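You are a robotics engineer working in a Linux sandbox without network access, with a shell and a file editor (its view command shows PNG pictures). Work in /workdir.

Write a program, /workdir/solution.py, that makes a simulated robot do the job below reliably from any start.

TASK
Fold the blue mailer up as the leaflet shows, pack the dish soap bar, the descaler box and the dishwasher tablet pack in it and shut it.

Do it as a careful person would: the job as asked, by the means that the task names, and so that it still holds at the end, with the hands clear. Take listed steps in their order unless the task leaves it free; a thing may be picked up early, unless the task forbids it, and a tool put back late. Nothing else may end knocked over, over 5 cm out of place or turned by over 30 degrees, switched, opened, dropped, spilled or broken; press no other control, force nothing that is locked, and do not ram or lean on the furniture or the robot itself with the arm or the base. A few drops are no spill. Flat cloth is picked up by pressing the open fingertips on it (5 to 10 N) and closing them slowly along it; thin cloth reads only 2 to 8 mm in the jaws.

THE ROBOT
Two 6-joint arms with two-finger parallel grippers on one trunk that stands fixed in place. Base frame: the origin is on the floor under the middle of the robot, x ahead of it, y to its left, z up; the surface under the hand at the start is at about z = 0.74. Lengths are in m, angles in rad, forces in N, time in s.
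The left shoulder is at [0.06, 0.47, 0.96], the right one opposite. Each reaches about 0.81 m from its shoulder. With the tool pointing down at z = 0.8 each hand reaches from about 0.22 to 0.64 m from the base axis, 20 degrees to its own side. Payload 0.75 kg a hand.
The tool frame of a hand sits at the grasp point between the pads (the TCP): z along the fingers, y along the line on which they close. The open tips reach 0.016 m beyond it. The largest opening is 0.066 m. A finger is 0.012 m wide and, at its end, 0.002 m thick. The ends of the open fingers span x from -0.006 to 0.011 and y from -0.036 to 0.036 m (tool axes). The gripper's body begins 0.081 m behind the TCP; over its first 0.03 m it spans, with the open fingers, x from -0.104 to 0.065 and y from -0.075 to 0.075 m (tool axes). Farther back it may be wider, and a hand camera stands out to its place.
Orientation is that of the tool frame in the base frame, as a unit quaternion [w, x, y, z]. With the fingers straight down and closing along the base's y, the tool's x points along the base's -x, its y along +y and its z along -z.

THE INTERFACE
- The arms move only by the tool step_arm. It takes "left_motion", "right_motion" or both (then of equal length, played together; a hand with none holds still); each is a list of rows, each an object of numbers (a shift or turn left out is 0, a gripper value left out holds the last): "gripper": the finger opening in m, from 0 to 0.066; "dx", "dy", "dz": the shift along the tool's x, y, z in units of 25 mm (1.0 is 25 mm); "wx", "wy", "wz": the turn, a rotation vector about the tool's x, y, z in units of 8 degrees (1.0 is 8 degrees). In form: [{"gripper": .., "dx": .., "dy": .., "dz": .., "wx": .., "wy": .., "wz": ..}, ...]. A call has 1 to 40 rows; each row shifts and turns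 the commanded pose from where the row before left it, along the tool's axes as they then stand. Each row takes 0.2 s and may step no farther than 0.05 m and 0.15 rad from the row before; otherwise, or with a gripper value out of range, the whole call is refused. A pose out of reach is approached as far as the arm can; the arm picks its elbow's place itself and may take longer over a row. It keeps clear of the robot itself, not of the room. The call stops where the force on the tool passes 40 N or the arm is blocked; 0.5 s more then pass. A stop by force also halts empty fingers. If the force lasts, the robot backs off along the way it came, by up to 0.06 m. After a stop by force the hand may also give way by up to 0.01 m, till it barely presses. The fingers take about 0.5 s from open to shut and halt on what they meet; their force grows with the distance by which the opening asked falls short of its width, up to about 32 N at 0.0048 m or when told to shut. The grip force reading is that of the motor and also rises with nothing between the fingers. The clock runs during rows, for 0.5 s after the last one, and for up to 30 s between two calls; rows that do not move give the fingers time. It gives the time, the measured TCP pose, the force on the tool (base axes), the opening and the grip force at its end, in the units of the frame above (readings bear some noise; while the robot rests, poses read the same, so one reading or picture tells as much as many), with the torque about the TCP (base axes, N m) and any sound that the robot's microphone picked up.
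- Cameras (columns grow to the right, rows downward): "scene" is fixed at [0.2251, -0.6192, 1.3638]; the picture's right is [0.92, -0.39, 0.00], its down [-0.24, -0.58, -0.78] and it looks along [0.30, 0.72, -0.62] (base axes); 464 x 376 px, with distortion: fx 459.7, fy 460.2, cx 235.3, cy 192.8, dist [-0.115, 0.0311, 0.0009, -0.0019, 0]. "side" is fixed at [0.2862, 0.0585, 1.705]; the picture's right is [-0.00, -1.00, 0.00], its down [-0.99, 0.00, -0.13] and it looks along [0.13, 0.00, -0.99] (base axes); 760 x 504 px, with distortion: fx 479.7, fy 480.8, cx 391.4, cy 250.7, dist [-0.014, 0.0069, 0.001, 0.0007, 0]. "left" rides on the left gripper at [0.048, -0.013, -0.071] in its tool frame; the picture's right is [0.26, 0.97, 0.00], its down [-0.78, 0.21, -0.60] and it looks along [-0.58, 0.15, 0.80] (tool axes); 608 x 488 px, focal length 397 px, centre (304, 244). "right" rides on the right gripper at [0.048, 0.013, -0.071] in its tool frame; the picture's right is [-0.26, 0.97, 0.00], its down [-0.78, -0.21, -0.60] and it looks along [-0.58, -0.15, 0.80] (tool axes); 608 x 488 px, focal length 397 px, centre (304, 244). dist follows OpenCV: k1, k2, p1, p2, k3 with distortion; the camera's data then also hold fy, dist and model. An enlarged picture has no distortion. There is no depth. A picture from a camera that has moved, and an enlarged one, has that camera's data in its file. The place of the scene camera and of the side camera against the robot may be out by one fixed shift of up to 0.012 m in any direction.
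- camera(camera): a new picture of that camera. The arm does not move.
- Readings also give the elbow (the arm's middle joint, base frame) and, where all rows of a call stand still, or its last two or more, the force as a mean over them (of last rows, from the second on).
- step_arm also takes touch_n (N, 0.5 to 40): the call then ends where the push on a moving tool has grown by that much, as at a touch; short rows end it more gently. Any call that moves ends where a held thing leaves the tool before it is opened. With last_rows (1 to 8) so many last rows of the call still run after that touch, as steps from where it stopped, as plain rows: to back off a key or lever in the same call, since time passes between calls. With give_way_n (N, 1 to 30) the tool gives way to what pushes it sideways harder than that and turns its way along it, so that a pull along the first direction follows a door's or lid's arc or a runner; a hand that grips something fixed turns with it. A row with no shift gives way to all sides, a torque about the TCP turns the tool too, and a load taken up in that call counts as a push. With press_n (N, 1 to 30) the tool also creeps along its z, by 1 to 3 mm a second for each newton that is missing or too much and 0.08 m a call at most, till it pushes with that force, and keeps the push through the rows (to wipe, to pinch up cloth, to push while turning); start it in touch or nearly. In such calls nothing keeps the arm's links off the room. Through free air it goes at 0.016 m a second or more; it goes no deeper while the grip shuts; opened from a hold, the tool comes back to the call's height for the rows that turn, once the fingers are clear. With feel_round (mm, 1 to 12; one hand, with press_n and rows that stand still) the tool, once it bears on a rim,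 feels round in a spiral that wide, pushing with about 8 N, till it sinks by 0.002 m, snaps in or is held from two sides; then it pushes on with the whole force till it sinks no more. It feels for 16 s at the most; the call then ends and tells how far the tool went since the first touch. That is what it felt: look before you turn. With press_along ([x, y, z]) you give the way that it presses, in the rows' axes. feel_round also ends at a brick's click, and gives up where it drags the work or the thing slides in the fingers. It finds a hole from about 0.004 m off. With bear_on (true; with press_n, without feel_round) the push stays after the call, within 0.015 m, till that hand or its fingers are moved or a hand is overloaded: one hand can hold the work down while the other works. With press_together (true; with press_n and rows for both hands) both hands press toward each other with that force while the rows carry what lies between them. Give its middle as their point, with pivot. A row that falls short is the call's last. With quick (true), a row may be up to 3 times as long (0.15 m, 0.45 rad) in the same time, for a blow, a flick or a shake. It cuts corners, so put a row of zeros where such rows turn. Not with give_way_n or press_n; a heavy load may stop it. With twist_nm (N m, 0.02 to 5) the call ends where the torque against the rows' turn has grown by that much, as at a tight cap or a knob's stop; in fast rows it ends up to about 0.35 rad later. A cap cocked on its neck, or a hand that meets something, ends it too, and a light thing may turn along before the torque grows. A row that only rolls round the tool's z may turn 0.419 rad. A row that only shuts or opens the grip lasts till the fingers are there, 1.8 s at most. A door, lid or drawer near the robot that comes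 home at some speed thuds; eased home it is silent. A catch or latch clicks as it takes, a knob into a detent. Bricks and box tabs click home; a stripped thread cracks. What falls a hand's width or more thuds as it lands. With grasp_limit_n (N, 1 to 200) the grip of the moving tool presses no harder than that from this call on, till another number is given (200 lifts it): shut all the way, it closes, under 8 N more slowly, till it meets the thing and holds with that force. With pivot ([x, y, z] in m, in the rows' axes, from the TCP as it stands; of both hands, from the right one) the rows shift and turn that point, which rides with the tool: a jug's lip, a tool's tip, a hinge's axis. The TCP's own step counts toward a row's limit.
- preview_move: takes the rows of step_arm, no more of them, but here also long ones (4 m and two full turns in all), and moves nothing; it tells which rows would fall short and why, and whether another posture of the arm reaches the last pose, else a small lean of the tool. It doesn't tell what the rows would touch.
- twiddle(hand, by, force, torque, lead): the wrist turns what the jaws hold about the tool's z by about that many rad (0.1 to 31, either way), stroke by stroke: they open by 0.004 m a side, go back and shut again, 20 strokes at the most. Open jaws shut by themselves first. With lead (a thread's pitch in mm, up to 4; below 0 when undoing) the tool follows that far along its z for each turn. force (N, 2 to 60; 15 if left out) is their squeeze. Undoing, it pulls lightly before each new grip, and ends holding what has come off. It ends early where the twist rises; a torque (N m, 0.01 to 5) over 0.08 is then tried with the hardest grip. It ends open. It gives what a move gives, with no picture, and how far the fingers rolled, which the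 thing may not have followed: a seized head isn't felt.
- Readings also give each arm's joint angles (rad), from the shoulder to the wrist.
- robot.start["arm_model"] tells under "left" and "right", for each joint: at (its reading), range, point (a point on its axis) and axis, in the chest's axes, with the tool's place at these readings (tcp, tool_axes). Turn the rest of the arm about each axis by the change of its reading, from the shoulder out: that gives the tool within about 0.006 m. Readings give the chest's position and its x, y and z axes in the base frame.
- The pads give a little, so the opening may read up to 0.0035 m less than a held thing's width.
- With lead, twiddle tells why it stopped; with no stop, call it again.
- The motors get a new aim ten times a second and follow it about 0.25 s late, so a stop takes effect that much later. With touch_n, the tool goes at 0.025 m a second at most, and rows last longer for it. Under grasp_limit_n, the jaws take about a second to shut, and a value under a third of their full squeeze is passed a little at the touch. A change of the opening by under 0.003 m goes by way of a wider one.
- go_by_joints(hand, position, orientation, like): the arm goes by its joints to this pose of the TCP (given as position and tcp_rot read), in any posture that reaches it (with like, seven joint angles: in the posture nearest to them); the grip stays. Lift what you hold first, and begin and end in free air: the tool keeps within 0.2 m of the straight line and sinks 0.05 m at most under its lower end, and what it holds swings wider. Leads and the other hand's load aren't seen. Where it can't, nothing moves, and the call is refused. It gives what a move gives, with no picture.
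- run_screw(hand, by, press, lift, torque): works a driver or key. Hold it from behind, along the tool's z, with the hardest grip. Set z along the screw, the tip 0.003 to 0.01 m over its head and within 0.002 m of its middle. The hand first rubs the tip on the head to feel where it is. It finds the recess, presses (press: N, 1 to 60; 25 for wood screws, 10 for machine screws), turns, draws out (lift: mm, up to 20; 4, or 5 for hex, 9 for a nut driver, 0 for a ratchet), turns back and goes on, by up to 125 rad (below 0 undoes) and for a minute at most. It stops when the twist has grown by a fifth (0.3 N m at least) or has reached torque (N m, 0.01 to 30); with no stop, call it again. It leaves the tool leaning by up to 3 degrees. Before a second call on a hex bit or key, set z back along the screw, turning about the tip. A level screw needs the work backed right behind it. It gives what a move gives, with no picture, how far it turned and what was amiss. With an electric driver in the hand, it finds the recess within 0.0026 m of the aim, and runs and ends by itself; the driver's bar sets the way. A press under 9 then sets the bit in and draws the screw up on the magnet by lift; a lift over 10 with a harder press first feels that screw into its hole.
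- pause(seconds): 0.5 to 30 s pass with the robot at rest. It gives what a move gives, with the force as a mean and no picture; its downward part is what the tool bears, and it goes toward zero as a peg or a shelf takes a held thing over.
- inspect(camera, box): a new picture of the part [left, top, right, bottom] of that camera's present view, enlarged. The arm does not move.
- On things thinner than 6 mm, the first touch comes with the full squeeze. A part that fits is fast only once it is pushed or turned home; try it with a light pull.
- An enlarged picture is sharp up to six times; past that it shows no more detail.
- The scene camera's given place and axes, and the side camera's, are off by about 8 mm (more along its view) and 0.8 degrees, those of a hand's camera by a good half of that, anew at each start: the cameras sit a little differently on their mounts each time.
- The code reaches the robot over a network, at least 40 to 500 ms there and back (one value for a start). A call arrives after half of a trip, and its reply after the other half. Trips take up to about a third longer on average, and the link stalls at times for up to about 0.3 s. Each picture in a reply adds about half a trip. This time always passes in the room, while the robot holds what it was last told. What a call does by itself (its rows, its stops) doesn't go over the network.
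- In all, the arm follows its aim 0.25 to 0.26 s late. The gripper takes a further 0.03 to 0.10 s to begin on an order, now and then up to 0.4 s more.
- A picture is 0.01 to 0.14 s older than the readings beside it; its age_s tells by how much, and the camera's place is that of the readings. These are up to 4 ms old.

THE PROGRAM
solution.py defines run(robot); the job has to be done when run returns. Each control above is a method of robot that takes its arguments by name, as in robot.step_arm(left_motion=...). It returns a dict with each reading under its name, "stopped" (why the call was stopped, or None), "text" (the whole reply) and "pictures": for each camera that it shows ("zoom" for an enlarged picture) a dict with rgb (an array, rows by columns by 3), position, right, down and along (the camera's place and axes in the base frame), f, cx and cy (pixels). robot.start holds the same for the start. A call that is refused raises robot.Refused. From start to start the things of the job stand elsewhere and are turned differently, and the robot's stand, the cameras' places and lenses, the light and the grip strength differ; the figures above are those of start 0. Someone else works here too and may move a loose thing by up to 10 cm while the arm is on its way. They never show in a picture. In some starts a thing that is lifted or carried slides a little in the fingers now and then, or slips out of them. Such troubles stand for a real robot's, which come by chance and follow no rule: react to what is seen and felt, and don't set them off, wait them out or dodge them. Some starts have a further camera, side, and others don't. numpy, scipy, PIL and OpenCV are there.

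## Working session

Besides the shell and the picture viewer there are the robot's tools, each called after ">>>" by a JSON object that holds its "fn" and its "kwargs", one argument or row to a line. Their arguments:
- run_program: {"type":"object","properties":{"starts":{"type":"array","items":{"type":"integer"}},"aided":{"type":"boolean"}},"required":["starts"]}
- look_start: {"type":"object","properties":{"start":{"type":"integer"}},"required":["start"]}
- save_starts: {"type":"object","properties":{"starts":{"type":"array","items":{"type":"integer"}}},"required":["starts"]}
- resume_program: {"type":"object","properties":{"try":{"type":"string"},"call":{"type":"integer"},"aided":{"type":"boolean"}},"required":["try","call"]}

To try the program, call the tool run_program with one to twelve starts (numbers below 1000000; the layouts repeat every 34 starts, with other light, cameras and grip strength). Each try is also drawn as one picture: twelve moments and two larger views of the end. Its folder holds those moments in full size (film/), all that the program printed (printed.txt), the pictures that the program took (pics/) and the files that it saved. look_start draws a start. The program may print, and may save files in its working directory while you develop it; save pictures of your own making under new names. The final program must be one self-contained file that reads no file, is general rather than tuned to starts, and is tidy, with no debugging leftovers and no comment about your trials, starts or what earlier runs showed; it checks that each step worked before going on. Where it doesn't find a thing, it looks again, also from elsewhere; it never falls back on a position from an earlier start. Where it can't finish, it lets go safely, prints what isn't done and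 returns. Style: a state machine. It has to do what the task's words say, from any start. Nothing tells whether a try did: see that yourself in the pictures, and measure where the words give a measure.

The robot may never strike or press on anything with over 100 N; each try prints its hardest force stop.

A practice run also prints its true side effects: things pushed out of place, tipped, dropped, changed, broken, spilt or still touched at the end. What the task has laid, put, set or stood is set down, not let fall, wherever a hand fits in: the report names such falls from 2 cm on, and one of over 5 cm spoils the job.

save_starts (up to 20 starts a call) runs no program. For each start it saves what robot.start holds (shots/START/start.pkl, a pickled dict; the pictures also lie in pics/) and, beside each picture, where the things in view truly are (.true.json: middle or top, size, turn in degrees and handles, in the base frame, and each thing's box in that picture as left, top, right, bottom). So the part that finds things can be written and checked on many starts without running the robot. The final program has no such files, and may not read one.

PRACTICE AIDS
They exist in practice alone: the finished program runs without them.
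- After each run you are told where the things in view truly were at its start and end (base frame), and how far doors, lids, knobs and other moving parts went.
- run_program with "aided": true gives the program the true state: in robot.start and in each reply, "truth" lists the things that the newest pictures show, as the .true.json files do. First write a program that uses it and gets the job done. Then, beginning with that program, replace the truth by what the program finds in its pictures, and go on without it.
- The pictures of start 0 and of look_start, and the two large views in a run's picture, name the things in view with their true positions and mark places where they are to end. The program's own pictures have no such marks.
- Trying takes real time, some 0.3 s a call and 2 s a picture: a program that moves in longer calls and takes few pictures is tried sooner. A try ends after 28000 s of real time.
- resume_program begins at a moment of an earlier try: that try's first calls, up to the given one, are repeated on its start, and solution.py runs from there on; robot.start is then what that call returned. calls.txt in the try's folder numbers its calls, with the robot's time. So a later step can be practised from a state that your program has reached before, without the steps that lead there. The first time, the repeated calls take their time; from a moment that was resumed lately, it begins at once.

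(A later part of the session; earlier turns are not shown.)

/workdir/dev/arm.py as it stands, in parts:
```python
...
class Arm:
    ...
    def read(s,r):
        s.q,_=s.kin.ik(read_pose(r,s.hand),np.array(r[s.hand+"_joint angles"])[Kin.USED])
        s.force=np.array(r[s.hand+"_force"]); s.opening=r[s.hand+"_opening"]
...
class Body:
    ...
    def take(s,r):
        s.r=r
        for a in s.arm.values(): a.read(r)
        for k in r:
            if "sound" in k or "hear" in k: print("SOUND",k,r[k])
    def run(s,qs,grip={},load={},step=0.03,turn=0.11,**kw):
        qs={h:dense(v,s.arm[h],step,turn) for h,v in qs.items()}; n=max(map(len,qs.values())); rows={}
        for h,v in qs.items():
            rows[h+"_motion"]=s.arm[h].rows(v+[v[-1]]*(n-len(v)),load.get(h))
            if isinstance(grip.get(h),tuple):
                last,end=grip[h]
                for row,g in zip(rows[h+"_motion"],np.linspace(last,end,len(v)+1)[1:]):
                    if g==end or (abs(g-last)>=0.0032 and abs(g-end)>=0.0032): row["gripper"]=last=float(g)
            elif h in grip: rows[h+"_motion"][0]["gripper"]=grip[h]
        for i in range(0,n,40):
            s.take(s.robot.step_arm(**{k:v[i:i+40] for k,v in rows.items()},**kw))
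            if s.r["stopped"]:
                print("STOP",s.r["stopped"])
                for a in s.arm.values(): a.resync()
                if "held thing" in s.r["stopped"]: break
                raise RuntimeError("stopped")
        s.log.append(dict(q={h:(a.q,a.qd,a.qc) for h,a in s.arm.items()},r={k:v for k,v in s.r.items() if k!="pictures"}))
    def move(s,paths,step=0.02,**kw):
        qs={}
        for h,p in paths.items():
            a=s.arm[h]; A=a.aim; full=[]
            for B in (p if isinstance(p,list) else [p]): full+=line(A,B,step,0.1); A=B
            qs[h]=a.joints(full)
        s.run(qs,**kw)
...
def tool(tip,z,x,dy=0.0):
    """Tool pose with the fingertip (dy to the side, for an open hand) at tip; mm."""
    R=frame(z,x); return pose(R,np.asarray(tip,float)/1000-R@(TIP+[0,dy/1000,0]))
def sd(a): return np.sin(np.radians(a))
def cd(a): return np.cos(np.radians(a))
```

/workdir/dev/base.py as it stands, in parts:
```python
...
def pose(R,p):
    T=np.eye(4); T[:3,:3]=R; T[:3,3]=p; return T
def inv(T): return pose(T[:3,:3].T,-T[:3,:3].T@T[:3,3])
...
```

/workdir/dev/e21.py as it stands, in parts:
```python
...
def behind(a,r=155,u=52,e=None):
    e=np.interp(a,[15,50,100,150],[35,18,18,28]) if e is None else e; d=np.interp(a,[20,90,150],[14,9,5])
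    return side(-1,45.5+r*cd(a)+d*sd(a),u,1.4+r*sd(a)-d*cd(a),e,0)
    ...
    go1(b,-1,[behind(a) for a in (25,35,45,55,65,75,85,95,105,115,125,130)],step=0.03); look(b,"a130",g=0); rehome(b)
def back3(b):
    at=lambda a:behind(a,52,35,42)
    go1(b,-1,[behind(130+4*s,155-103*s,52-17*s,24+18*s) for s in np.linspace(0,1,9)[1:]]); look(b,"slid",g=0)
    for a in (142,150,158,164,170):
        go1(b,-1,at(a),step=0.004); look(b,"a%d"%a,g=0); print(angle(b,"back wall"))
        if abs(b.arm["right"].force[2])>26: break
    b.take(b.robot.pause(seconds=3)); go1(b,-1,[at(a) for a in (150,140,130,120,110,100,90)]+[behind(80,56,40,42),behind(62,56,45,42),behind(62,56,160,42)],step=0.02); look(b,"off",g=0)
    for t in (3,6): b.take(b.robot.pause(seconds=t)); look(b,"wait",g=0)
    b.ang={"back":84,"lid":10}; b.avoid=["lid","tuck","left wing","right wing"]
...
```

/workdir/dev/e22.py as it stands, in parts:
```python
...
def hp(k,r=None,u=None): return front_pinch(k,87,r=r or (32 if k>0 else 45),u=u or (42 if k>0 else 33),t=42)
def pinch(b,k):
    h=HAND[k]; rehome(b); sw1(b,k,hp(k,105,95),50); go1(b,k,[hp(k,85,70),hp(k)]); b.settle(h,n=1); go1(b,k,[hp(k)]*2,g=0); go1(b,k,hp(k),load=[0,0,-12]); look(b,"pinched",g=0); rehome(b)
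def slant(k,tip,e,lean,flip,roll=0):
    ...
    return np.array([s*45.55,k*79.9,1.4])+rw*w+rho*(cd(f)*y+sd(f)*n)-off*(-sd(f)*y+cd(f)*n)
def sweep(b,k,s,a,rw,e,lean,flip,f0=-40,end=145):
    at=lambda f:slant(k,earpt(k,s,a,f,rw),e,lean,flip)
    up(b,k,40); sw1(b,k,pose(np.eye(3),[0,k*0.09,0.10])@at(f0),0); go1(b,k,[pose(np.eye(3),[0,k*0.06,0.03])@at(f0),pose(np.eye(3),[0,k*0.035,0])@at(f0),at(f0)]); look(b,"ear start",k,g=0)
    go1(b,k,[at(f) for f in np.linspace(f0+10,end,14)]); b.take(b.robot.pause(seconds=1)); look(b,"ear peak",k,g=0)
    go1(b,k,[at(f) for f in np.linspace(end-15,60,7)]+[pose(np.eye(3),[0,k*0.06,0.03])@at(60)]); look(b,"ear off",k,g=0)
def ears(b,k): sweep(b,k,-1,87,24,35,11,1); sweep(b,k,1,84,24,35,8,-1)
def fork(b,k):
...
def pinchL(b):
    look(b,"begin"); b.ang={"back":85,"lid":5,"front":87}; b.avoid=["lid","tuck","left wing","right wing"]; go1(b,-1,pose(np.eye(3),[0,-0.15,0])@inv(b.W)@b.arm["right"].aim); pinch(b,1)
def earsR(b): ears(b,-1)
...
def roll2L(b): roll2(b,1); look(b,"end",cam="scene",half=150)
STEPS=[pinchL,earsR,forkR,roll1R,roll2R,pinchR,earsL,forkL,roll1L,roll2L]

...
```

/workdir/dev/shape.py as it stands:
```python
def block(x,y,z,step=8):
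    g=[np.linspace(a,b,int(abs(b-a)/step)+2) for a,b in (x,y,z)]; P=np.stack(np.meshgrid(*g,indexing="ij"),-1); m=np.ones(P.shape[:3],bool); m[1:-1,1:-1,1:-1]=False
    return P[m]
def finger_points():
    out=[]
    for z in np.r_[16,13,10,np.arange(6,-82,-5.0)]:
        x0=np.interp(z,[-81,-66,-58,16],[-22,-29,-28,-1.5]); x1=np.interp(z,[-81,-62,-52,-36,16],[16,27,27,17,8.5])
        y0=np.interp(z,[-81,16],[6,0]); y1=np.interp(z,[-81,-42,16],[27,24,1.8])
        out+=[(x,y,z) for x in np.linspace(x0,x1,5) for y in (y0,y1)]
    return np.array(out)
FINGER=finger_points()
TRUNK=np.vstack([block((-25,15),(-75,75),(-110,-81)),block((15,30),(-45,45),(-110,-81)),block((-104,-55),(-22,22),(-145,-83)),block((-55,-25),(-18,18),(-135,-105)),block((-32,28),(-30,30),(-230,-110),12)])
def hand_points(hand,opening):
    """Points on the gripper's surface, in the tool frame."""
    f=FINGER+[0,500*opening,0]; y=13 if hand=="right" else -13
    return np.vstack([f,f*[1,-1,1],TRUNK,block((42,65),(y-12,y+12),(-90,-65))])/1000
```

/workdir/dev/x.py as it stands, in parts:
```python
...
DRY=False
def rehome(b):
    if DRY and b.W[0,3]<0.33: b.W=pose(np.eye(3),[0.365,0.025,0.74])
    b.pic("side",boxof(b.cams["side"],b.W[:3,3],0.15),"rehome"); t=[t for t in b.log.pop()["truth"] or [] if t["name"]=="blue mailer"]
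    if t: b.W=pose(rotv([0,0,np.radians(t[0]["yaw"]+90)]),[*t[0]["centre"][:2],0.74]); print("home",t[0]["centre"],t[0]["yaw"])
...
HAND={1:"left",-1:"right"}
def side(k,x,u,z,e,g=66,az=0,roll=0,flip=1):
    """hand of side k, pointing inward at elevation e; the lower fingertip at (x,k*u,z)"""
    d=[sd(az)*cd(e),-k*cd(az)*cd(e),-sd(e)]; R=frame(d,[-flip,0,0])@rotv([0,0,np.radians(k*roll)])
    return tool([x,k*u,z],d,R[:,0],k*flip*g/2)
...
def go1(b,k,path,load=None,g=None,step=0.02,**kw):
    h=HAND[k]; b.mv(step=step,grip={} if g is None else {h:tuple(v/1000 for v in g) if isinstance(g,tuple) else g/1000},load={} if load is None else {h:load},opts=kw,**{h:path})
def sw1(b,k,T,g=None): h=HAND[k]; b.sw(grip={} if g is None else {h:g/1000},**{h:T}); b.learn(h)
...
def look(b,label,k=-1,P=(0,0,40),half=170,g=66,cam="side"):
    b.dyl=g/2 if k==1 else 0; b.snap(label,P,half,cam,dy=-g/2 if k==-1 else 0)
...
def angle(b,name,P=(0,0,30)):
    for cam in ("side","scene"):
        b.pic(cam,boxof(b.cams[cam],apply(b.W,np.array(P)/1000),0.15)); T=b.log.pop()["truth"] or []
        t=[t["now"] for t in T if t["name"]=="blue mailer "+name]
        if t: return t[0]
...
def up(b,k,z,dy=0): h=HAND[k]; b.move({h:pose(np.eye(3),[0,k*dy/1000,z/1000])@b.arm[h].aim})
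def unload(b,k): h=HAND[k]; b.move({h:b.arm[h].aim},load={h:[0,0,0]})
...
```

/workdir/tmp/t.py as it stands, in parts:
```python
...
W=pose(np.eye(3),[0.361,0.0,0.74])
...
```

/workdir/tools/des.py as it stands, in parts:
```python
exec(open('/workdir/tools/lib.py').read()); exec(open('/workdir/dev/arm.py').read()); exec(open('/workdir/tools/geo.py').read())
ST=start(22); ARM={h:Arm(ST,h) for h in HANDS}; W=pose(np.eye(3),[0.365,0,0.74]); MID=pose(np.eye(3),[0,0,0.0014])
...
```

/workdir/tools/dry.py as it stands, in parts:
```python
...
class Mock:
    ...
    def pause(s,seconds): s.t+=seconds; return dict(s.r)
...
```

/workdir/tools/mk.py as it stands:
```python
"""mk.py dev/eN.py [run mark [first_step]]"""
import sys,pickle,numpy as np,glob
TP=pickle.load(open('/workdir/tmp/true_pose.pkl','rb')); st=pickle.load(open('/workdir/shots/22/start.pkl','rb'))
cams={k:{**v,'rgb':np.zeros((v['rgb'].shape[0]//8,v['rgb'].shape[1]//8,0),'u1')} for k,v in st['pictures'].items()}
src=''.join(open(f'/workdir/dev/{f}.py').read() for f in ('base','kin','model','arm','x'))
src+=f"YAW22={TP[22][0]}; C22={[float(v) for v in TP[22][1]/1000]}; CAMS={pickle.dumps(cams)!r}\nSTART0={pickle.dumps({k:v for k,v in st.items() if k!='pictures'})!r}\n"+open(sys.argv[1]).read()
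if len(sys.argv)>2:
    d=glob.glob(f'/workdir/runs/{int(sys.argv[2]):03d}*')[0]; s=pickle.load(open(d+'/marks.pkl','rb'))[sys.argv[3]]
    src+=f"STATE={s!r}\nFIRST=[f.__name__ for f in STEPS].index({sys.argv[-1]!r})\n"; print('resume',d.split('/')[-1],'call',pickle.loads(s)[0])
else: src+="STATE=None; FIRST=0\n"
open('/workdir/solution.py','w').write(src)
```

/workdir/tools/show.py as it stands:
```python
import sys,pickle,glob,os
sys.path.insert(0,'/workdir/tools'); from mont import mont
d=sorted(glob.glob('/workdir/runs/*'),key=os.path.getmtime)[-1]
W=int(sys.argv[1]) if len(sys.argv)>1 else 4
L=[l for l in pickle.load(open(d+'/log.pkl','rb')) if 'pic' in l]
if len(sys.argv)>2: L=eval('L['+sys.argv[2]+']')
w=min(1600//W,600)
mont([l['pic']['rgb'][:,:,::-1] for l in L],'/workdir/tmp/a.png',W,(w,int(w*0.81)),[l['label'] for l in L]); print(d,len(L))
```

View /workdir/tmp/a.png

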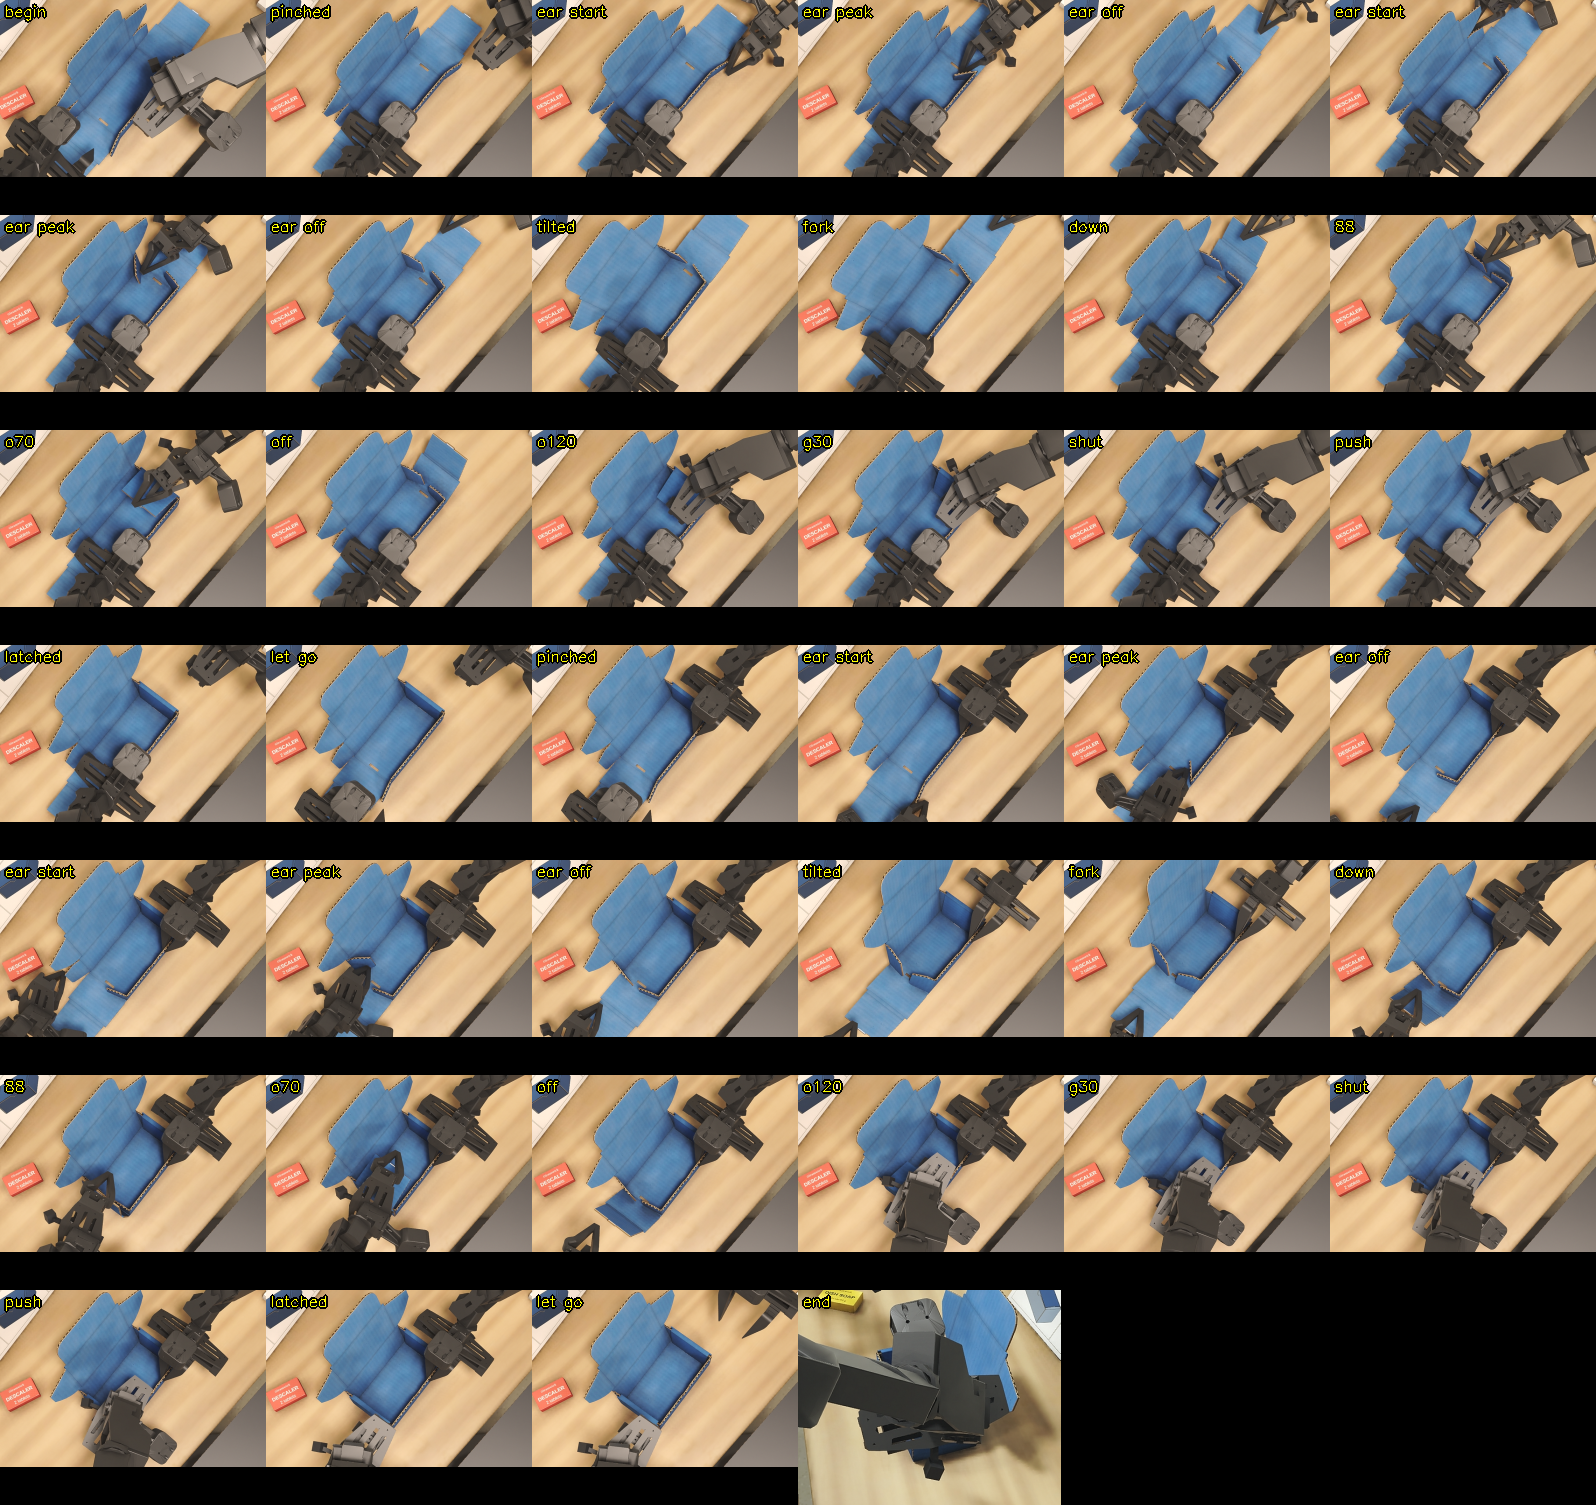

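```bash
cd /workdir
python3 - <<'E'
a=open('dev/e21.py').read(); c=open('dev/e22.py').read()
a=a[:a.index("def back3")]
a+='''def press(b,s,at,name,end=157):
    n=lambda a,f:[-s*f*sd(a),0,f*cd(a)]
    go1(b,-1,at(138),load=n(138,4)); go1(b,-1,[at(a) for a in np.linspace(141,end,6)],load=n(end,19)); b.take(b.robot.pause(seconds=1)); look(b,"press",g=0); print(angle(b,name))
    if not DRY and (angle(b,name) or 0)<end-3: go1(b,-1,at(end+2),load=n(end,23)); look(b,"press",g=0); print(angle(b,name))
    b.take(b.robot.pause(seconds=2)); print(angle(b,name))
def back3(b):
    at=lambda a:behind(a,53,35,42)
    go1(b,-1,[behind(130+4*s,155-102*s,52-17*s,24+18*s) for s in np.linspace(0,1,9)[1:]]); look(b,"slid",g=0); press(b,1,at,"back wall")
    go1(b,-1,[at(145)],load=[0,0,0]); go1(b,-1,[at(a) for a in (135,120,110,100,90)]+[behind(80,56,40,42),behind(55,66,45,42),behind(55,66,160,42)],step=0.02); look(b,"off",g=0)
    b.ang={"back":90,"lid":3}; b.avoid=["lid","tuck","left wing","right wing"]
def front2(b):
    k=-1;h="right"; rehome(b)
    def at(a,up=0,r=54): d=2+4*sd(a); t=np.interp(a,[50,150],[2,24]); return tool([-(45.5+r*cd(a)+d*sd(a)),22,1.4+r*sd(a)-d*cd(a)+up],[sd(t),0,-cd(t)],[1,0,0])
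    go1(b,-1,side(-1,-40,170,120,42,0)); sw1(b,k,at(25,90),0); go1(b,k,at(25))
    go1(b,k,[at(a) for a in np.arange(35,136,10)],load=[2,0,0]); look(b,"135",k,g=0); press(b,-1,at,"front wall",153)
    go1(b,k,at(143),load=[0,0,0]); go1(b,k,[at(a) for a in np.arange(135,65,-10)]+[at(65,70)],step=0.03); look(b,"off",k,g=0)
    unload(b,1); up(b,1,70)
'''
c=c.replace("STEPS=[pinchL","STEPS=[front1,back1,back2,back3,front2,pinchL").replace('"back":85,"lid":5','"back":88,"lid":3').replace("f0=-40,end=145","f0=-50,end=142").replace("sweep(b,k,1,84,24,35,8,-1)","sweep(b,k,1,86,24,35,8,-1)")
open('dev/e23.py','w').write(a+c)
E
python3 tools/mk.py dev/e23.py 21 hold front1 && time python3 tools/dry.py
```

```text
resume 021_start22 call 19Traceback (most recent call last):
  File "/workdir/tools/dry.py", line 50, in <module>
    with contextlib.redirect_stdout(o): run(m)
                                        ~~~^^^
  File "<string>", line 335, in run
  File "<string>", line 501, in back3
  File "<string>", line 347, in go1
  File "<string>", line 298, in mv
  File "<string>", line 239, in move
  File "<string>", line 226, in run
  File "<string>", line 321, in g
  File "/workdir/tools/dry.py", line 21, in step_arm
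    assert np.linalg.norm(d)<=0.05 and np.linalg.norm(w)<=0.15,(s.n,h,d,w)
           ^^^^^^^^^^^^^^^^^^^^^^^^^^^^^^^^^^^^^^^^^^^^^^^^^^^
AssertionError: (47, 'right', array([-0.1,  0. , -0.1]), array([-0.1, -0.1,  0.1]))

real	0m3.657s
user	0m2.005s
sys	0m0.787s
```

```bash
cd /workdir; python3 - <<'E'
s=open('dev/arm.py').read()
s=s.replace("n=max(map(len,qs.values())); rows={}\n","n=max(map(len,qs.values())); rows={}\n        n=max([n]+[int(np.linalg.norm(np.subtract(f,s.arm[h].load))/5)+1 for h,f in load.items()])\n")
open('dev/arm.py','w').write(s)
s=open('dev/e23.py').read()
s=s.replace("at=lambda a:behind(a,53,35,42)","at=lambda a:behind(a,53,35,np.interp(a,[134,155],[42,66]))")
open('dev/e23.py','w').write(s)
E
python3 tools/mk.py dev/e23.py 21 hold front1 && time python3 tools/dry.py
```

```text
resume 021_start22 call 19

dry ok 127 calls 277 s  call 72 ['earsR:545', 'ears:528'] gap 9000 plate 60 low 15 {'r:right wing': 7}
  call 106 ['earsL:551', 'ears:528'] gap 9000 plate 56 low 15 {'l:left wing': 7}
  call 109 ['forkL:552', 'fork:532'] gap 9000 plate 55 low 44 {'r:right top': 1}
  call 111 ['forkL:552', 'fork:534'] gap 9000 plate 52 low 43 {'r:right top': 1}

real	0m12.671s
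user	0m11.744s
sys	0m0.525s
```

>>> {"fn": "resume_program", "kwargs": {
  "try": "021_start22",
  "call": 19,
  "aided": true
}}

```text
start 22: the program ran to its end; ended at 163 s after 115 calls; force stops 0; side effects: parcel front is still touched; picture: runs/049_start22/film.png
truly, at the start (base frame, m): blue mailer middle [0.305, 0.025, 0.741], turned -91.0 degrees; dish soap bar middle [0.287, 0.337, 0.749], turned -31.0 degrees; blue mailer inside top [0.309, 0.025, 0.743], turned -91.0 degrees; descaler box middle [0.521, 0.192, 0.748], turned -110.0 degrees; dishwasher tablet pack middle [0.476, -0.189, 0.748], turned -54.0 degrees; vent tube middle [0.442, 0.425, 0.8], turned -90.0 degrees; vent tube middle [0.372, 0.425, 0.8], turned -90.0 degrees; vent tube middle [0.512, 0.425, 0.8], turned -90.0 degrees; blue mailer right wall top middle [0.303, -0.125, 0.741], turned to -0.0 degrees (shut 90.0, open 0.0); blue mailer right outer wall middle [0.304, -0.09, 0.741], turned to -0.0 degrees (shut 90.0, open 0.0); blue mailer right back ear middle [0.379, -0.075, 0.741], turned to 0.0 degrees (shut 90.0, open 0.0); blue mailer right inner wall middle [0.303, -0.159, 0.741], turned to -0.0 degrees (shut 90.0, open 0.0); blue mailer right front ear middle [0.229, -0.074, 0.741], turned to -0.0 degrees (shut 90.0, open 0.0); blue mailer right lid wing middle [0.456, -0.071, 0.741], turned to 0.0 degrees (shut 90.0, open 0.0); blue mailer back wall middle [0.382, 0.024, 0.741], turned to -0.0 degrees (shut 90.0, open 0.0); blue mailer front wall middle [0.228, 0.026, 0.741], turned to 0.0 degrees (shut 90.0, open 0.0)
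truly, at the end (base frame, m): blue mailer middle [0.331, 0.021, 0.742], turned -103.0 degrees; dish soap bar middle [0.287, 0.337, 0.749], turned -31.0 degrees; blue mailer inside top [0.335, 0.02, 0.743], turned -103.0 degrees; descaler box middle [0.521, 0.194, 0.748], turned -110.0 degrees; dishwasher tablet pack middle [0.258, -0.302, 0.748], turned 0.0 degrees; blue mailer left front ear middle [0.299, 0.129, 0.771], turned to -21.4 degrees (shut 90.0, open 0.0); blue mailer front wall middle [0.285, 0.031, 0.773], turned to 86.2 degrees (shut 90.0, open 0.0); blue mailer left outer wall middle [0.356, 0.133, 0.742], turned to 0.2 degrees (shut 90.0, open 0.0); blue mailer back wall middle [0.377, 0.01, 0.773], turned to 86.4 degrees (shut 90.0, open 0.0); blue mailer left back ear middle [0.406, 0.105, 0.771], turned to -19.9 degrees (shut 90.0, open 0.0); blue mailer left wall top middle [0.364, 0.167, 0.742], turned to 0.2 degrees (shut 90.0, open 0.0); blue mailer left lid wing middle [0.402, 0.102, 0.847], turned to 0.1 degrees (shut 90.0, open 0.0); blue mailer lid middle [0.381, 0.009, 0.848], turned to 0.8 degrees (shut 90.0, open 0.0); blue mailer left inner wall middle [0.372, 0.2, 0.742], turned to -0.0 degrees (shut 90.0, open 0.0); blue mailer right front ear middle [0.255, -0.062, 0.771], turned to -25.5 degrees (shut 90.0, open 0.0); blue mailer right lid wing middle [0.36, -0.083, 0.847], turned to 1.2 degrees (shut 90.0, open 0.0)
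truly, parts that move: blue mailer right wall top turns from 90 (shut) to 0 (open) degrees: -0 at the start, -0 to 1.1 on the way, 1.1 at the end; blue mailer right outer wall turns from 90 (shut) to 0 (open) degrees: -0 at the start, -0 to 0.6 on the way, 0.3 at the end; blue mailer right back ear turns from 90 (shut) to 0 (open) degrees: 0 at the start, -43.2 to 41.2 on the way, -19.9 at the end; blue mailer right inner wall turns from 90 (shut) to 0 (open) degrees: -0 at the start, -0 to 0.7 on the way, 0.7 at the end; blue mailer right front ear turns from 90 (shut) to 0 (open) degrees: -0 at the start, -54.2 to 34.6 on the way, -25.5 at the end; blue mailer right lid wing turns from 90 (shut) to 0 (open) degrees: 0 at the start, 0 to 1.3 on the way, 1.2 at the end; blue mailer back wall turns from 90 (shut) to 0 (open) degrees: -0 at the start, -0 to 153.1 on the way, 86.4 at the end; blue mailer front wall turns from 90 (shut) to 0 (open) degrees: 0 at the start, 0 to 156.2 on the way, 86.2 at the end
 L 8 5 5 / -1 0 23 R -99 -74 1 / -1 -6 -0 | M[0 1 1] y-1 t0 Rfront ear=28 front=6
heaved L 8 5 5 / 0 -0 23 R -54 -77 45 / -6 -5 -3 | M[0 1 1] y-1 t0 Rfront ear=24 front=89
off L 8 5 6 / -2 -1 24 R -91 -144 23 / 3 2 -4 | M[0 2 1] y-1 t0 Rfront ear=14 front=49
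home [0.361, 0.027, 0.741] -91.0
pried L 9 3 5 / -2 -1 22 R 73 -111 27 / -0 -5 1 | M[1 0 1] y-1 t0 Rback ear=41 Rfront ear=14 front=49
  down [ 73.  125.3   0.7] push [ 72.7 120.7   0.9] [ -1.  -11.5   5.1] top [ 72.9 110.9  27.4] [-0.2 -4.9  1. ] probe [ 73.2 108.9   4.9] [-1.9 -1.2  1.7]
wedged L 10 4 5 / -1 2 24 R 97 -77 1 / -3 -11 2 | M[2 1 1] y0 t0 Rback ear=33 Rfront ear=14 back=3 front=49 lid=-4
heaved L 9 4 6 / -2 2 22 R 73 -78 37 / 6 -1 -7 | M[1 1 2] y0 t0 Rback ear=25 Rfront ear=14 back=63 front=49
off L 9 4 6 / -2 2 22 R 97 -146 16 / 4 2 -2 | M[1 1 1] y0 t0 Rback ear=18 Rfront ear=14 back=30 front=49
home [0.363, 0.025, 0.742] -90.0
a130 L -1 137 6 / 2 -3 24 R -43 -53 125 / 4 1 -2 | Lback ear=-2 Louter=2 Ltop=2 M[-6 -1  5] y-2 t3 Rback ear=14 Rfront ear=14 lid=7
home [0.357, 0.024, 0.745] -92.0
slid L 1 138 6 / 1 -2 25 R 17 -35 46 / -2 -2 4 | Ltop=2 M[2 1 2] y-2 t0 back=130 lid=2
press L -0 137 6 / 1 -4 26 R -13 -32 25 / 6 -4 18 | Lback ear=-22 Ltop=2 M[-25  -4   1] y-12 t0 Rback ear=-22 back=147
147.1
press L -0 137 6 / 0 -2 26 R -14 -32 23 / 11 -1 20 | Lback ear=-27 Ltop=2 M[-25  -4   1] y-12 t0 Rback ear=-28 back=149
149.1
153.1
off L -1 137 6 / 0 -2 26 R 95 -157 49 / 4 2 -3 | Lback ear=-20 Ltop=2 M[-32  -4   2] y-14 t0 Rback ear=-20 back=89 front=48
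home [0.325, 0.021, 0.742] -104.0
135 L 1 145 6 / 0 -1 25 R -11 25 45 / -3 3 2 | Lback ear=-20 Ltop=2 M[2 0 3] y-14 t1 Rfront ear=6 back=88 front=132
press L 1 145 6 / 1 -3 25 R 6 25 28 / -10 5 17 | Lback ear=-20 Lfront ear=-30 Ltop=2 M[6 1 1] y-12 t0 Rback ear=-20 Rfront ear=-30 back=88 front=150
150.6
156.2
off L 1 145 6 / 0 -2 25 R -73 22 118 / -0 -0 -2 | Lback ear=-20 Lfront ear=-26 Ltop=2 M[7 2 2] y-12 t0 Rfront ear=-26 back=88 front=89
begin L 0 146 76 / -1 -0 -2 R -73 56 120 / 0 -0 -1 | Lback ear=-20 Lfront ear=-26 M[8 1 2] y-12 t0 Rfront ear=-26 back=87 front=89
home [0.333, 0.02, 0.742] -102.0
pinched L -49 44 33 / 1 -5 8 R -86 -126 120 / 1 3 -1 | Lback ear=-20 Lfront ear=-21 M[-2  1  2] y-13 t0 Rfront ear=-26 back=86 front=86
home [0.331, 0.021, 0.742] -103.0
ERR right cannot reach [ 0.2 -0.2  0.9] [ 63.   0. 156. 179.  31. -93.]
marks {'front1': 19, 'back1': 50, 'back2': 74, 'back3': 88, 'front2': 104, 'pinchL': 123, 'earsR': 133}
```

```bash
cd /workdir
cat > dev/e24.py <<'E'
E
python3 - <<'E'
s=open('dev/e23.py').read()
s=s.replace("n=lambda a,f:[-s*f*sd(a),0,f*cd(a)]","n=lambda a,f:[0,0,-f]")
s=s.replace('''look(b,"pinched",g=0); rehome(b)''','''look(b,"pinched",g=0); rehome(b); carry_box(b,k)''')
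s=s.replace("def pinch(b,k):",'''def carry_box(b,k):
    h=HAND[k]; W=pose(np.eye(3),[0.365,0.02,0.74]); D=inv(W)@b.W
    if np.linalg.norm(D[:2,3])<0.015 and abs(D[1,0])<0.06: return
    grip=inv(b.W)@b.arm[h].aim; lift=pose(np.eye(3),[0,0,0.004])
    b.move({h:lift@b.W@grip},load={h:[0,0,0]}); b.move({h:lift@W@grip},step=0.008); b.W=W; go1(b,k,grip,load=[0,0,-12]); rehome(b)
def pinch(b,k):''')
s=s.replace("f0=-50,end=142","f0=-58,end=142")
s=s.replace("STEPS=[front1","def begin(b): go1(b,1,inv(b.W)@b.arm['left'].aim,load=[0,0,-12]); carry_box(b,1)\nSTEPS=[front1").replace("pinchL,earsR","pinchL,begin,earsR")
open('dev/e24.py','w').write(s)
E
python3 tools/mk.py dev/e24.py 49 earsR begin && time python3 tools/dry.py
```

```text
resume 049_start22 call 133

dry ok 68 calls 164 s  call 3 ['begin:560', 'carry_box:520'] gap 9000 plate 37 low 34 {'l:left wing': 8}
  call 13 ['earsR:550', 'ears:533'] gap 9000 plate 62 low 15 {'r:right wing': 7}
  call 47 ['earsL:556', 'ears:533'] gap 9000 plate 62 low 15 {'l:left wing': 7}
  call 50 ['forkL:557', 'fork:537'] gap 9000 plate 61 low 44 {'r:right top': 1}
  call 52 ['forkL:557', 'fork:539'] gap 9000 plate 52 low 43 {'r:right top': 1}

real	0m10.411s
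user	0m8.458s
sys	0m0.272s
```

>>> {"fn": "resume_program", "kwargs": {
  "try": "049_start22",
  "call": 133,
  "aided": true
}}

```text
start 22: the program ran to its end; ended at 243 s after 59 calls; force stops 0; side effects: parcel front is still touched; parcel right front ear is still touched; picture: runs/050_start22/film.png
truly, at the start (base frame, m): blue mailer middle [0.305, 0.025, 0.741], turned -91.0 degrees; dish soap bar middle [0.287, 0.337, 0.749], turned -31.0 degrees; blue mailer inside top [0.309, 0.025, 0.743], turned -91.0 degrees; descaler box middle [0.521, 0.192, 0.748], turned -110.0 degrees; dishwasher tablet pack middle [0.476, -0.189, 0.748], turned -54.0 degrees; vent tube middle [0.442, 0.425, 0.8], turned -90.0 degrees; vent tube middle [0.372, 0.425, 0.8], turned -90.0 degrees; vent tube middle [0.512, 0.425, 0.8], turned -90.0 degrees; blue mailer right wall top middle [0.303, -0.125, 0.741], turned to -0.0 degrees (shut 90.0, open 0.0); blue mailer right outer wall middle [0.304, -0.09, 0.741], turned to -0.0 degrees (shut 90.0, open 0.0); blue mailer right back ear middle [0.379, -0.075, 0.741], turned to 0.0 degrees (shut 90.0, open 0.0); blue mailer right inner wall middle [0.303, -0.159, 0.741], turned to -0.0 degrees (shut 90.0, open 0.0); blue mailer right front ear middle [0.229, -0.074, 0.741], turned to -0.0 degrees (shut 90.0, open 0.0); blue mailer right lid wing middle [0.456, -0.071, 0.741], turned to 0.0 degrees (shut 90.0, open 0.0); blue mailer back wall middle [0.382, 0.024, 0.741], turned to -0.0 degrees (shut 90.0, open 0.0); blue mailer front wall middle [0.228, 0.026, 0.741], turned to 0.0 degrees (shut 90.0, open 0.0)
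truly, at the end (base frame, m): blue mailer middle [0.366, 0.016, 0.742], turned -91.0 degrees; dish soap bar middle [0.287, 0.337, 0.749], turned -31.0 degrees; blue mailer inside top [0.37, 0.016, 0.743], turned -91.0 degrees; descaler box middle [0.521, 0.195, 0.748], turned -110.0 degrees; dishwasher tablet pack middle [0.258, -0.302, 0.748], turned 0.0 degrees; blue mailer right front ear middle [0.325, -0.082, 0.772], turned to 23.0 degrees (shut 90.0, open 0.0); blue mailer right outer wall middle [0.364, -0.099, 0.742], turned to 0.0 degrees (shut 90.0, open 0.0); blue mailer left front ear middle [0.315, 0.115, 0.771], turned to -17.5 degrees (shut 90.0, open 0.0); blue mailer front wall middle [0.319, 0.017, 0.773], turned to 85.6 degrees (shut 90.0, open 0.0); blue mailer right back ear middle [0.412, -0.084, 0.772], turned to 14.4 degrees (shut 90.0, open 0.0); blue mailer right wall top middle [0.364, -0.134, 0.742], turned to 0.1 degrees (shut 90.0, open 0.0); blue mailer left outer wall middle [0.369, 0.131, 0.742], turned to 0.6 degrees (shut 90.0, open 0.0); blue mailer back wall middle [0.418, 0.015, 0.773], turned to 78.1 degrees (shut 90.0, open 0.0); blue mailer right inner wall middle [0.363, -0.168, 0.742], turned to -0.0 degrees (shut 90.0, open 0.0); blue mailer right lid wing middle [0.433, -0.08, 0.845], turned to -1.3 degrees (shut 90.0, open 0.0); blue mailer left wall top middle [0.369, 0.166, 0.742], turned to 1.1 degrees (shut 90.0, open 0.0)
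truly, parts that move: blue mailer right wall top turns from 90 (shut) to 0 (open) degrees: -0 at the start, -0.3 to 0.9 on the way, 0.1 at the end; blue mailer right outer wall turns from 90 (shut) to 0 (open) degrees: -0 at the start, -1.5 to 0.4 on the way, 0 at the end; blue mailer right back ear turns from 90 (shut) to 0 (open) degrees: 0 at the start, -41.7 to 39.3 on the way, 14.4 at the end; blue mailer right inner wall turns from 90 (shut) to 0 (open) degrees: -0 at the start, -0.3 to 0.9 on the way, -0 at the end; blue mailer right front ear turns from 90 (shut) to 0 (open) degrees: -0 at the start, -48.5 to 130.8 on the way, 23 at the end; blue mailer right lid wing turns from 90 (shut) to 0 (open) degrees: 0 at the start, -2.5 to 1.4 on the way, -1.3 at the end; blue mailer back wall turns from 90 (shut) to 0 (open) degrees: -0 at the start, -0 to 152.7 on the way, 78.1 at the end; blue mailer front wall turns from 90 (shut) to 0 (open) degrees: 0 at the start, 0 to 154.6 on the way, 85.6 at the end
17 M[ 0 -1  2] y0 t0 Rback ear=-42 Rfront ear=71 back=89 front=86
ear peak L -47 45 33 / -3 6 18 R 49 -81 26 / 0 -11 3 | Lback ear=-19 Lfront ear=-17 Louter=2 M[ 0 -1  3] y0 t1 Rback ear=37 Rfront ear=71 Router=-2 Rwing=-2 back=97 front=88
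ear off L -49 43 32 / -1 2 14 R 25 -158 57 / 1 1 -2 | Lback ear=-19 Lfront ear=-17 M[-5 -4  2] y-3 t0 Rback ear=14 Rfront ear=71 back=88 front=86
home [0.361, 0.013, 0.742] -93.0
tilted L -44 57 64 / 3 -3 -2 R -5 -219 133 / 2 1 -1 | Lback ear=-19 Lfront ear=-17 Louter=4 Ltop=2 M[ 5  9 39] y1 t13 Rfront ear=71 back=87 front=82
fork L -44 57 65 / 3 -3 -2 R -6 -162 117 / -2 -2 0 | Lback ear=-19 Lfront ear=-17 Louter=4 Ltop=2 M[ 5  9 40] y1 t14 Rfront ear=71 back=87 front=82
down L -44 48 32 / -6 9 22 R -6 -118 149 / -2 -1 1 | Lback ear=-19 Lfront ear=-17 M[4 6 2] y0 t0 Rback ear=14 Rfront ear=71 back=78 front=87
88 L -44 48 32 / -5 8 19 R -4 -56 172 / -2 -2 1 | Lback ear=-19 Lfront ear=-17 M[4 6 2] y-1 t0 Rback ear=14 Rfront ear=71 back=78 front=87
o70 L -44 48 32 / -4 8 19 R -4 -2 139 / -1 -4 0 | Lback ear=-19 Lfront ear=-17 M[5 6 2] y-1 t0 Rback ear=14 Rfront ear=71 back=78 front=87
off L -44 47 32 / -3 6 18 R -6 -165 186 / 3 1 -1 | Lback ear=-19 Lfront ear=-17 M[5 5 2] y-1 t0 Rfront ear=71 back=78 front=87
home [0.366, 0.018, 0.742] -91.0
o120 L -46 42 32 / -1 3 15 R -3 -90 43 / -1 -3 8 | Lback ear=-19 Lfront ear=-18 M[ 0 -1  2] y-1 t0 Rback ear=14 Rfront ear=62 back=78 front=88
g30 L -45 42 32 / 1 1 15 R 5 -80 34 / 0 -3 16 | Lback ear=-19 Lfront ear=-18 M[ 0 -1  2] y-1 t0 Rback ear=14 Rfront ear=70 back=78 front=90
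shut L -46 42 32 / -3 6 19 R -5 -83 17 / 4 5 -1 | Lback ear=-19 Lfront ear=-18 M[ 0 -2  2] y-1 t0 Rback ear=14 Rfront ear=24 back=78 front=87
0.0001
push L -47 42 32 / -5 6 18 R -6 -89 7 / 3 2 6 | Lfront ear=-18 M[ 1 -2  2] y-1 t0 Rback ear=14 Rfront ear=5 back=78 front=86
push L -47 42 32 / -3 4 18 R -6 -90 3 / 3 1 10 | Lback ear=-19 Lfront ear=-18 M[ 1 -2  1] y-1 t0 Rback ear=14 Rfront ear=3 back=78 front=85
shut L -47 42 32 / -1 3 16 R -4 -87 14 / -1 -3 -0 | Lfront ear=-18 M[ 1 -2  2] y-1 t0 Rback ear=14 Rfront ear=26 back=78 front=86
0.0
push L -47 42 32 / -2 3 16 R -7 -88 6 / -1 -3 5 | Lback ear=-19 Lfront ear=-18 M[ 1 -2  2] y-1 t0 Rback ear=14 Rfront ear=5 back=78 front=86
push L -47 42 32 / -1 4 17 R -6 -88 3 / 0 -2 11 | Lback ear=-19 Lfront ear=-18 M[ 1 -2  1] y-1 t0 Rback ear=14 Rfront ear=3 back=78 front=85
ERR no click
marks {'begin': 133, 'earsR': 138, 'forkR': 156, 'roll1R': 164, 'roll2R': 171}
```

```bash
cd /workdir; head -12 runs/050_start22/printed.txt | cut -c1-190; python3 tools/show.py 4 :12
```

```text
home [0.366, 0.017, 0.742] -89.0
ear start L -47 44 33 / -1 2 16 R -75 -94 21 / 0 -2 2 | Lback ear=-19 Lfront ear=-17 M[0 0 2] y0 t0 Rfront ear=-18 back=84 front=86
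ear peak L -47 44 33 / -2 2 14 R -20 -64 24 / -1 -2 2 | Lback ear=-19 Lfront ear=-17 M[ 0 -1  2] y0 t0 Rback ear=-19 Rfront ear=131 back=84 front=86
ear off L -47 44 33 / -1 3 15 R -21 -157 57 / 2 2 -2 | Lback ear=-19 Lfront ear=-17 M[ 0 -1  2] y0 t0 Rback ear=-19 Rfront ear=71 back=84 front=86
ear start L -47 44 33 / -2 2 16 R 87 -104 23 / 0 -6 4 | Lback ear=-19 Lfront ear=-17 M[ 0 -1  2] y0 t0 Rback ear=-42 Rfront ear=71 back=89 front=86
ear peak L -47 45 33 / -3 6 18 R 49 -81 26 / 0 -11 3 | Lback ear=-19 Lfront ear=-17 Louter=2 M[ 0 -1  3] y0 t1 Rback ear=37 Rfront ear=71 Router=-2 Rwing=-2 back=97 front=88
ear off L -49 43 32 / -1 2 14 R 25 -158 57 / 1 1 -2 | Lback ear=-19 Lfront ear=-17 M[-5 -4  2] y-3 t0 Rback ear=14 Rfront ear=71 back=88 front=86
home [0.361, 0.013, 0.742] -93.0
tilted L -44 57 64 / 3 -3 -2 R -5 -219 133 / 2 1 -1 | Lback ear=-19 Lfront ear=-17 Louter=4 Ltop=2 M[ 5  9 39] y1 t13 Rfront ear=71 back=87 front=82
fork L -44 57 65 / 3 -3 -2 R -6 -162 117 / -2 -2 0 | Lback ear=-19 Lfront ear=-17 Louter=4 Ltop=2 M[ 5  9 40] y1 t14 Rfront ear=71 back=87 front=82
down L -44 48 32 / -6 9 22 R -6 -118 149 / -2 -1 1 | Lback ear=-19 Lfront ear=-17 M[4 6 2] y0 t0 Rback ear=14 Rfront ear=71 back=78 front=87
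88 L -44 48 32 / -5 8 19 R -4 -56 172 / -2 -2 1 | Lback ear=-19 Lfront ear=-17 M[4 6 2] y-1 t0 Rback ear=14 Rfront ear=71 back=78 front=87
/workdir/runs/050_start22 12
```

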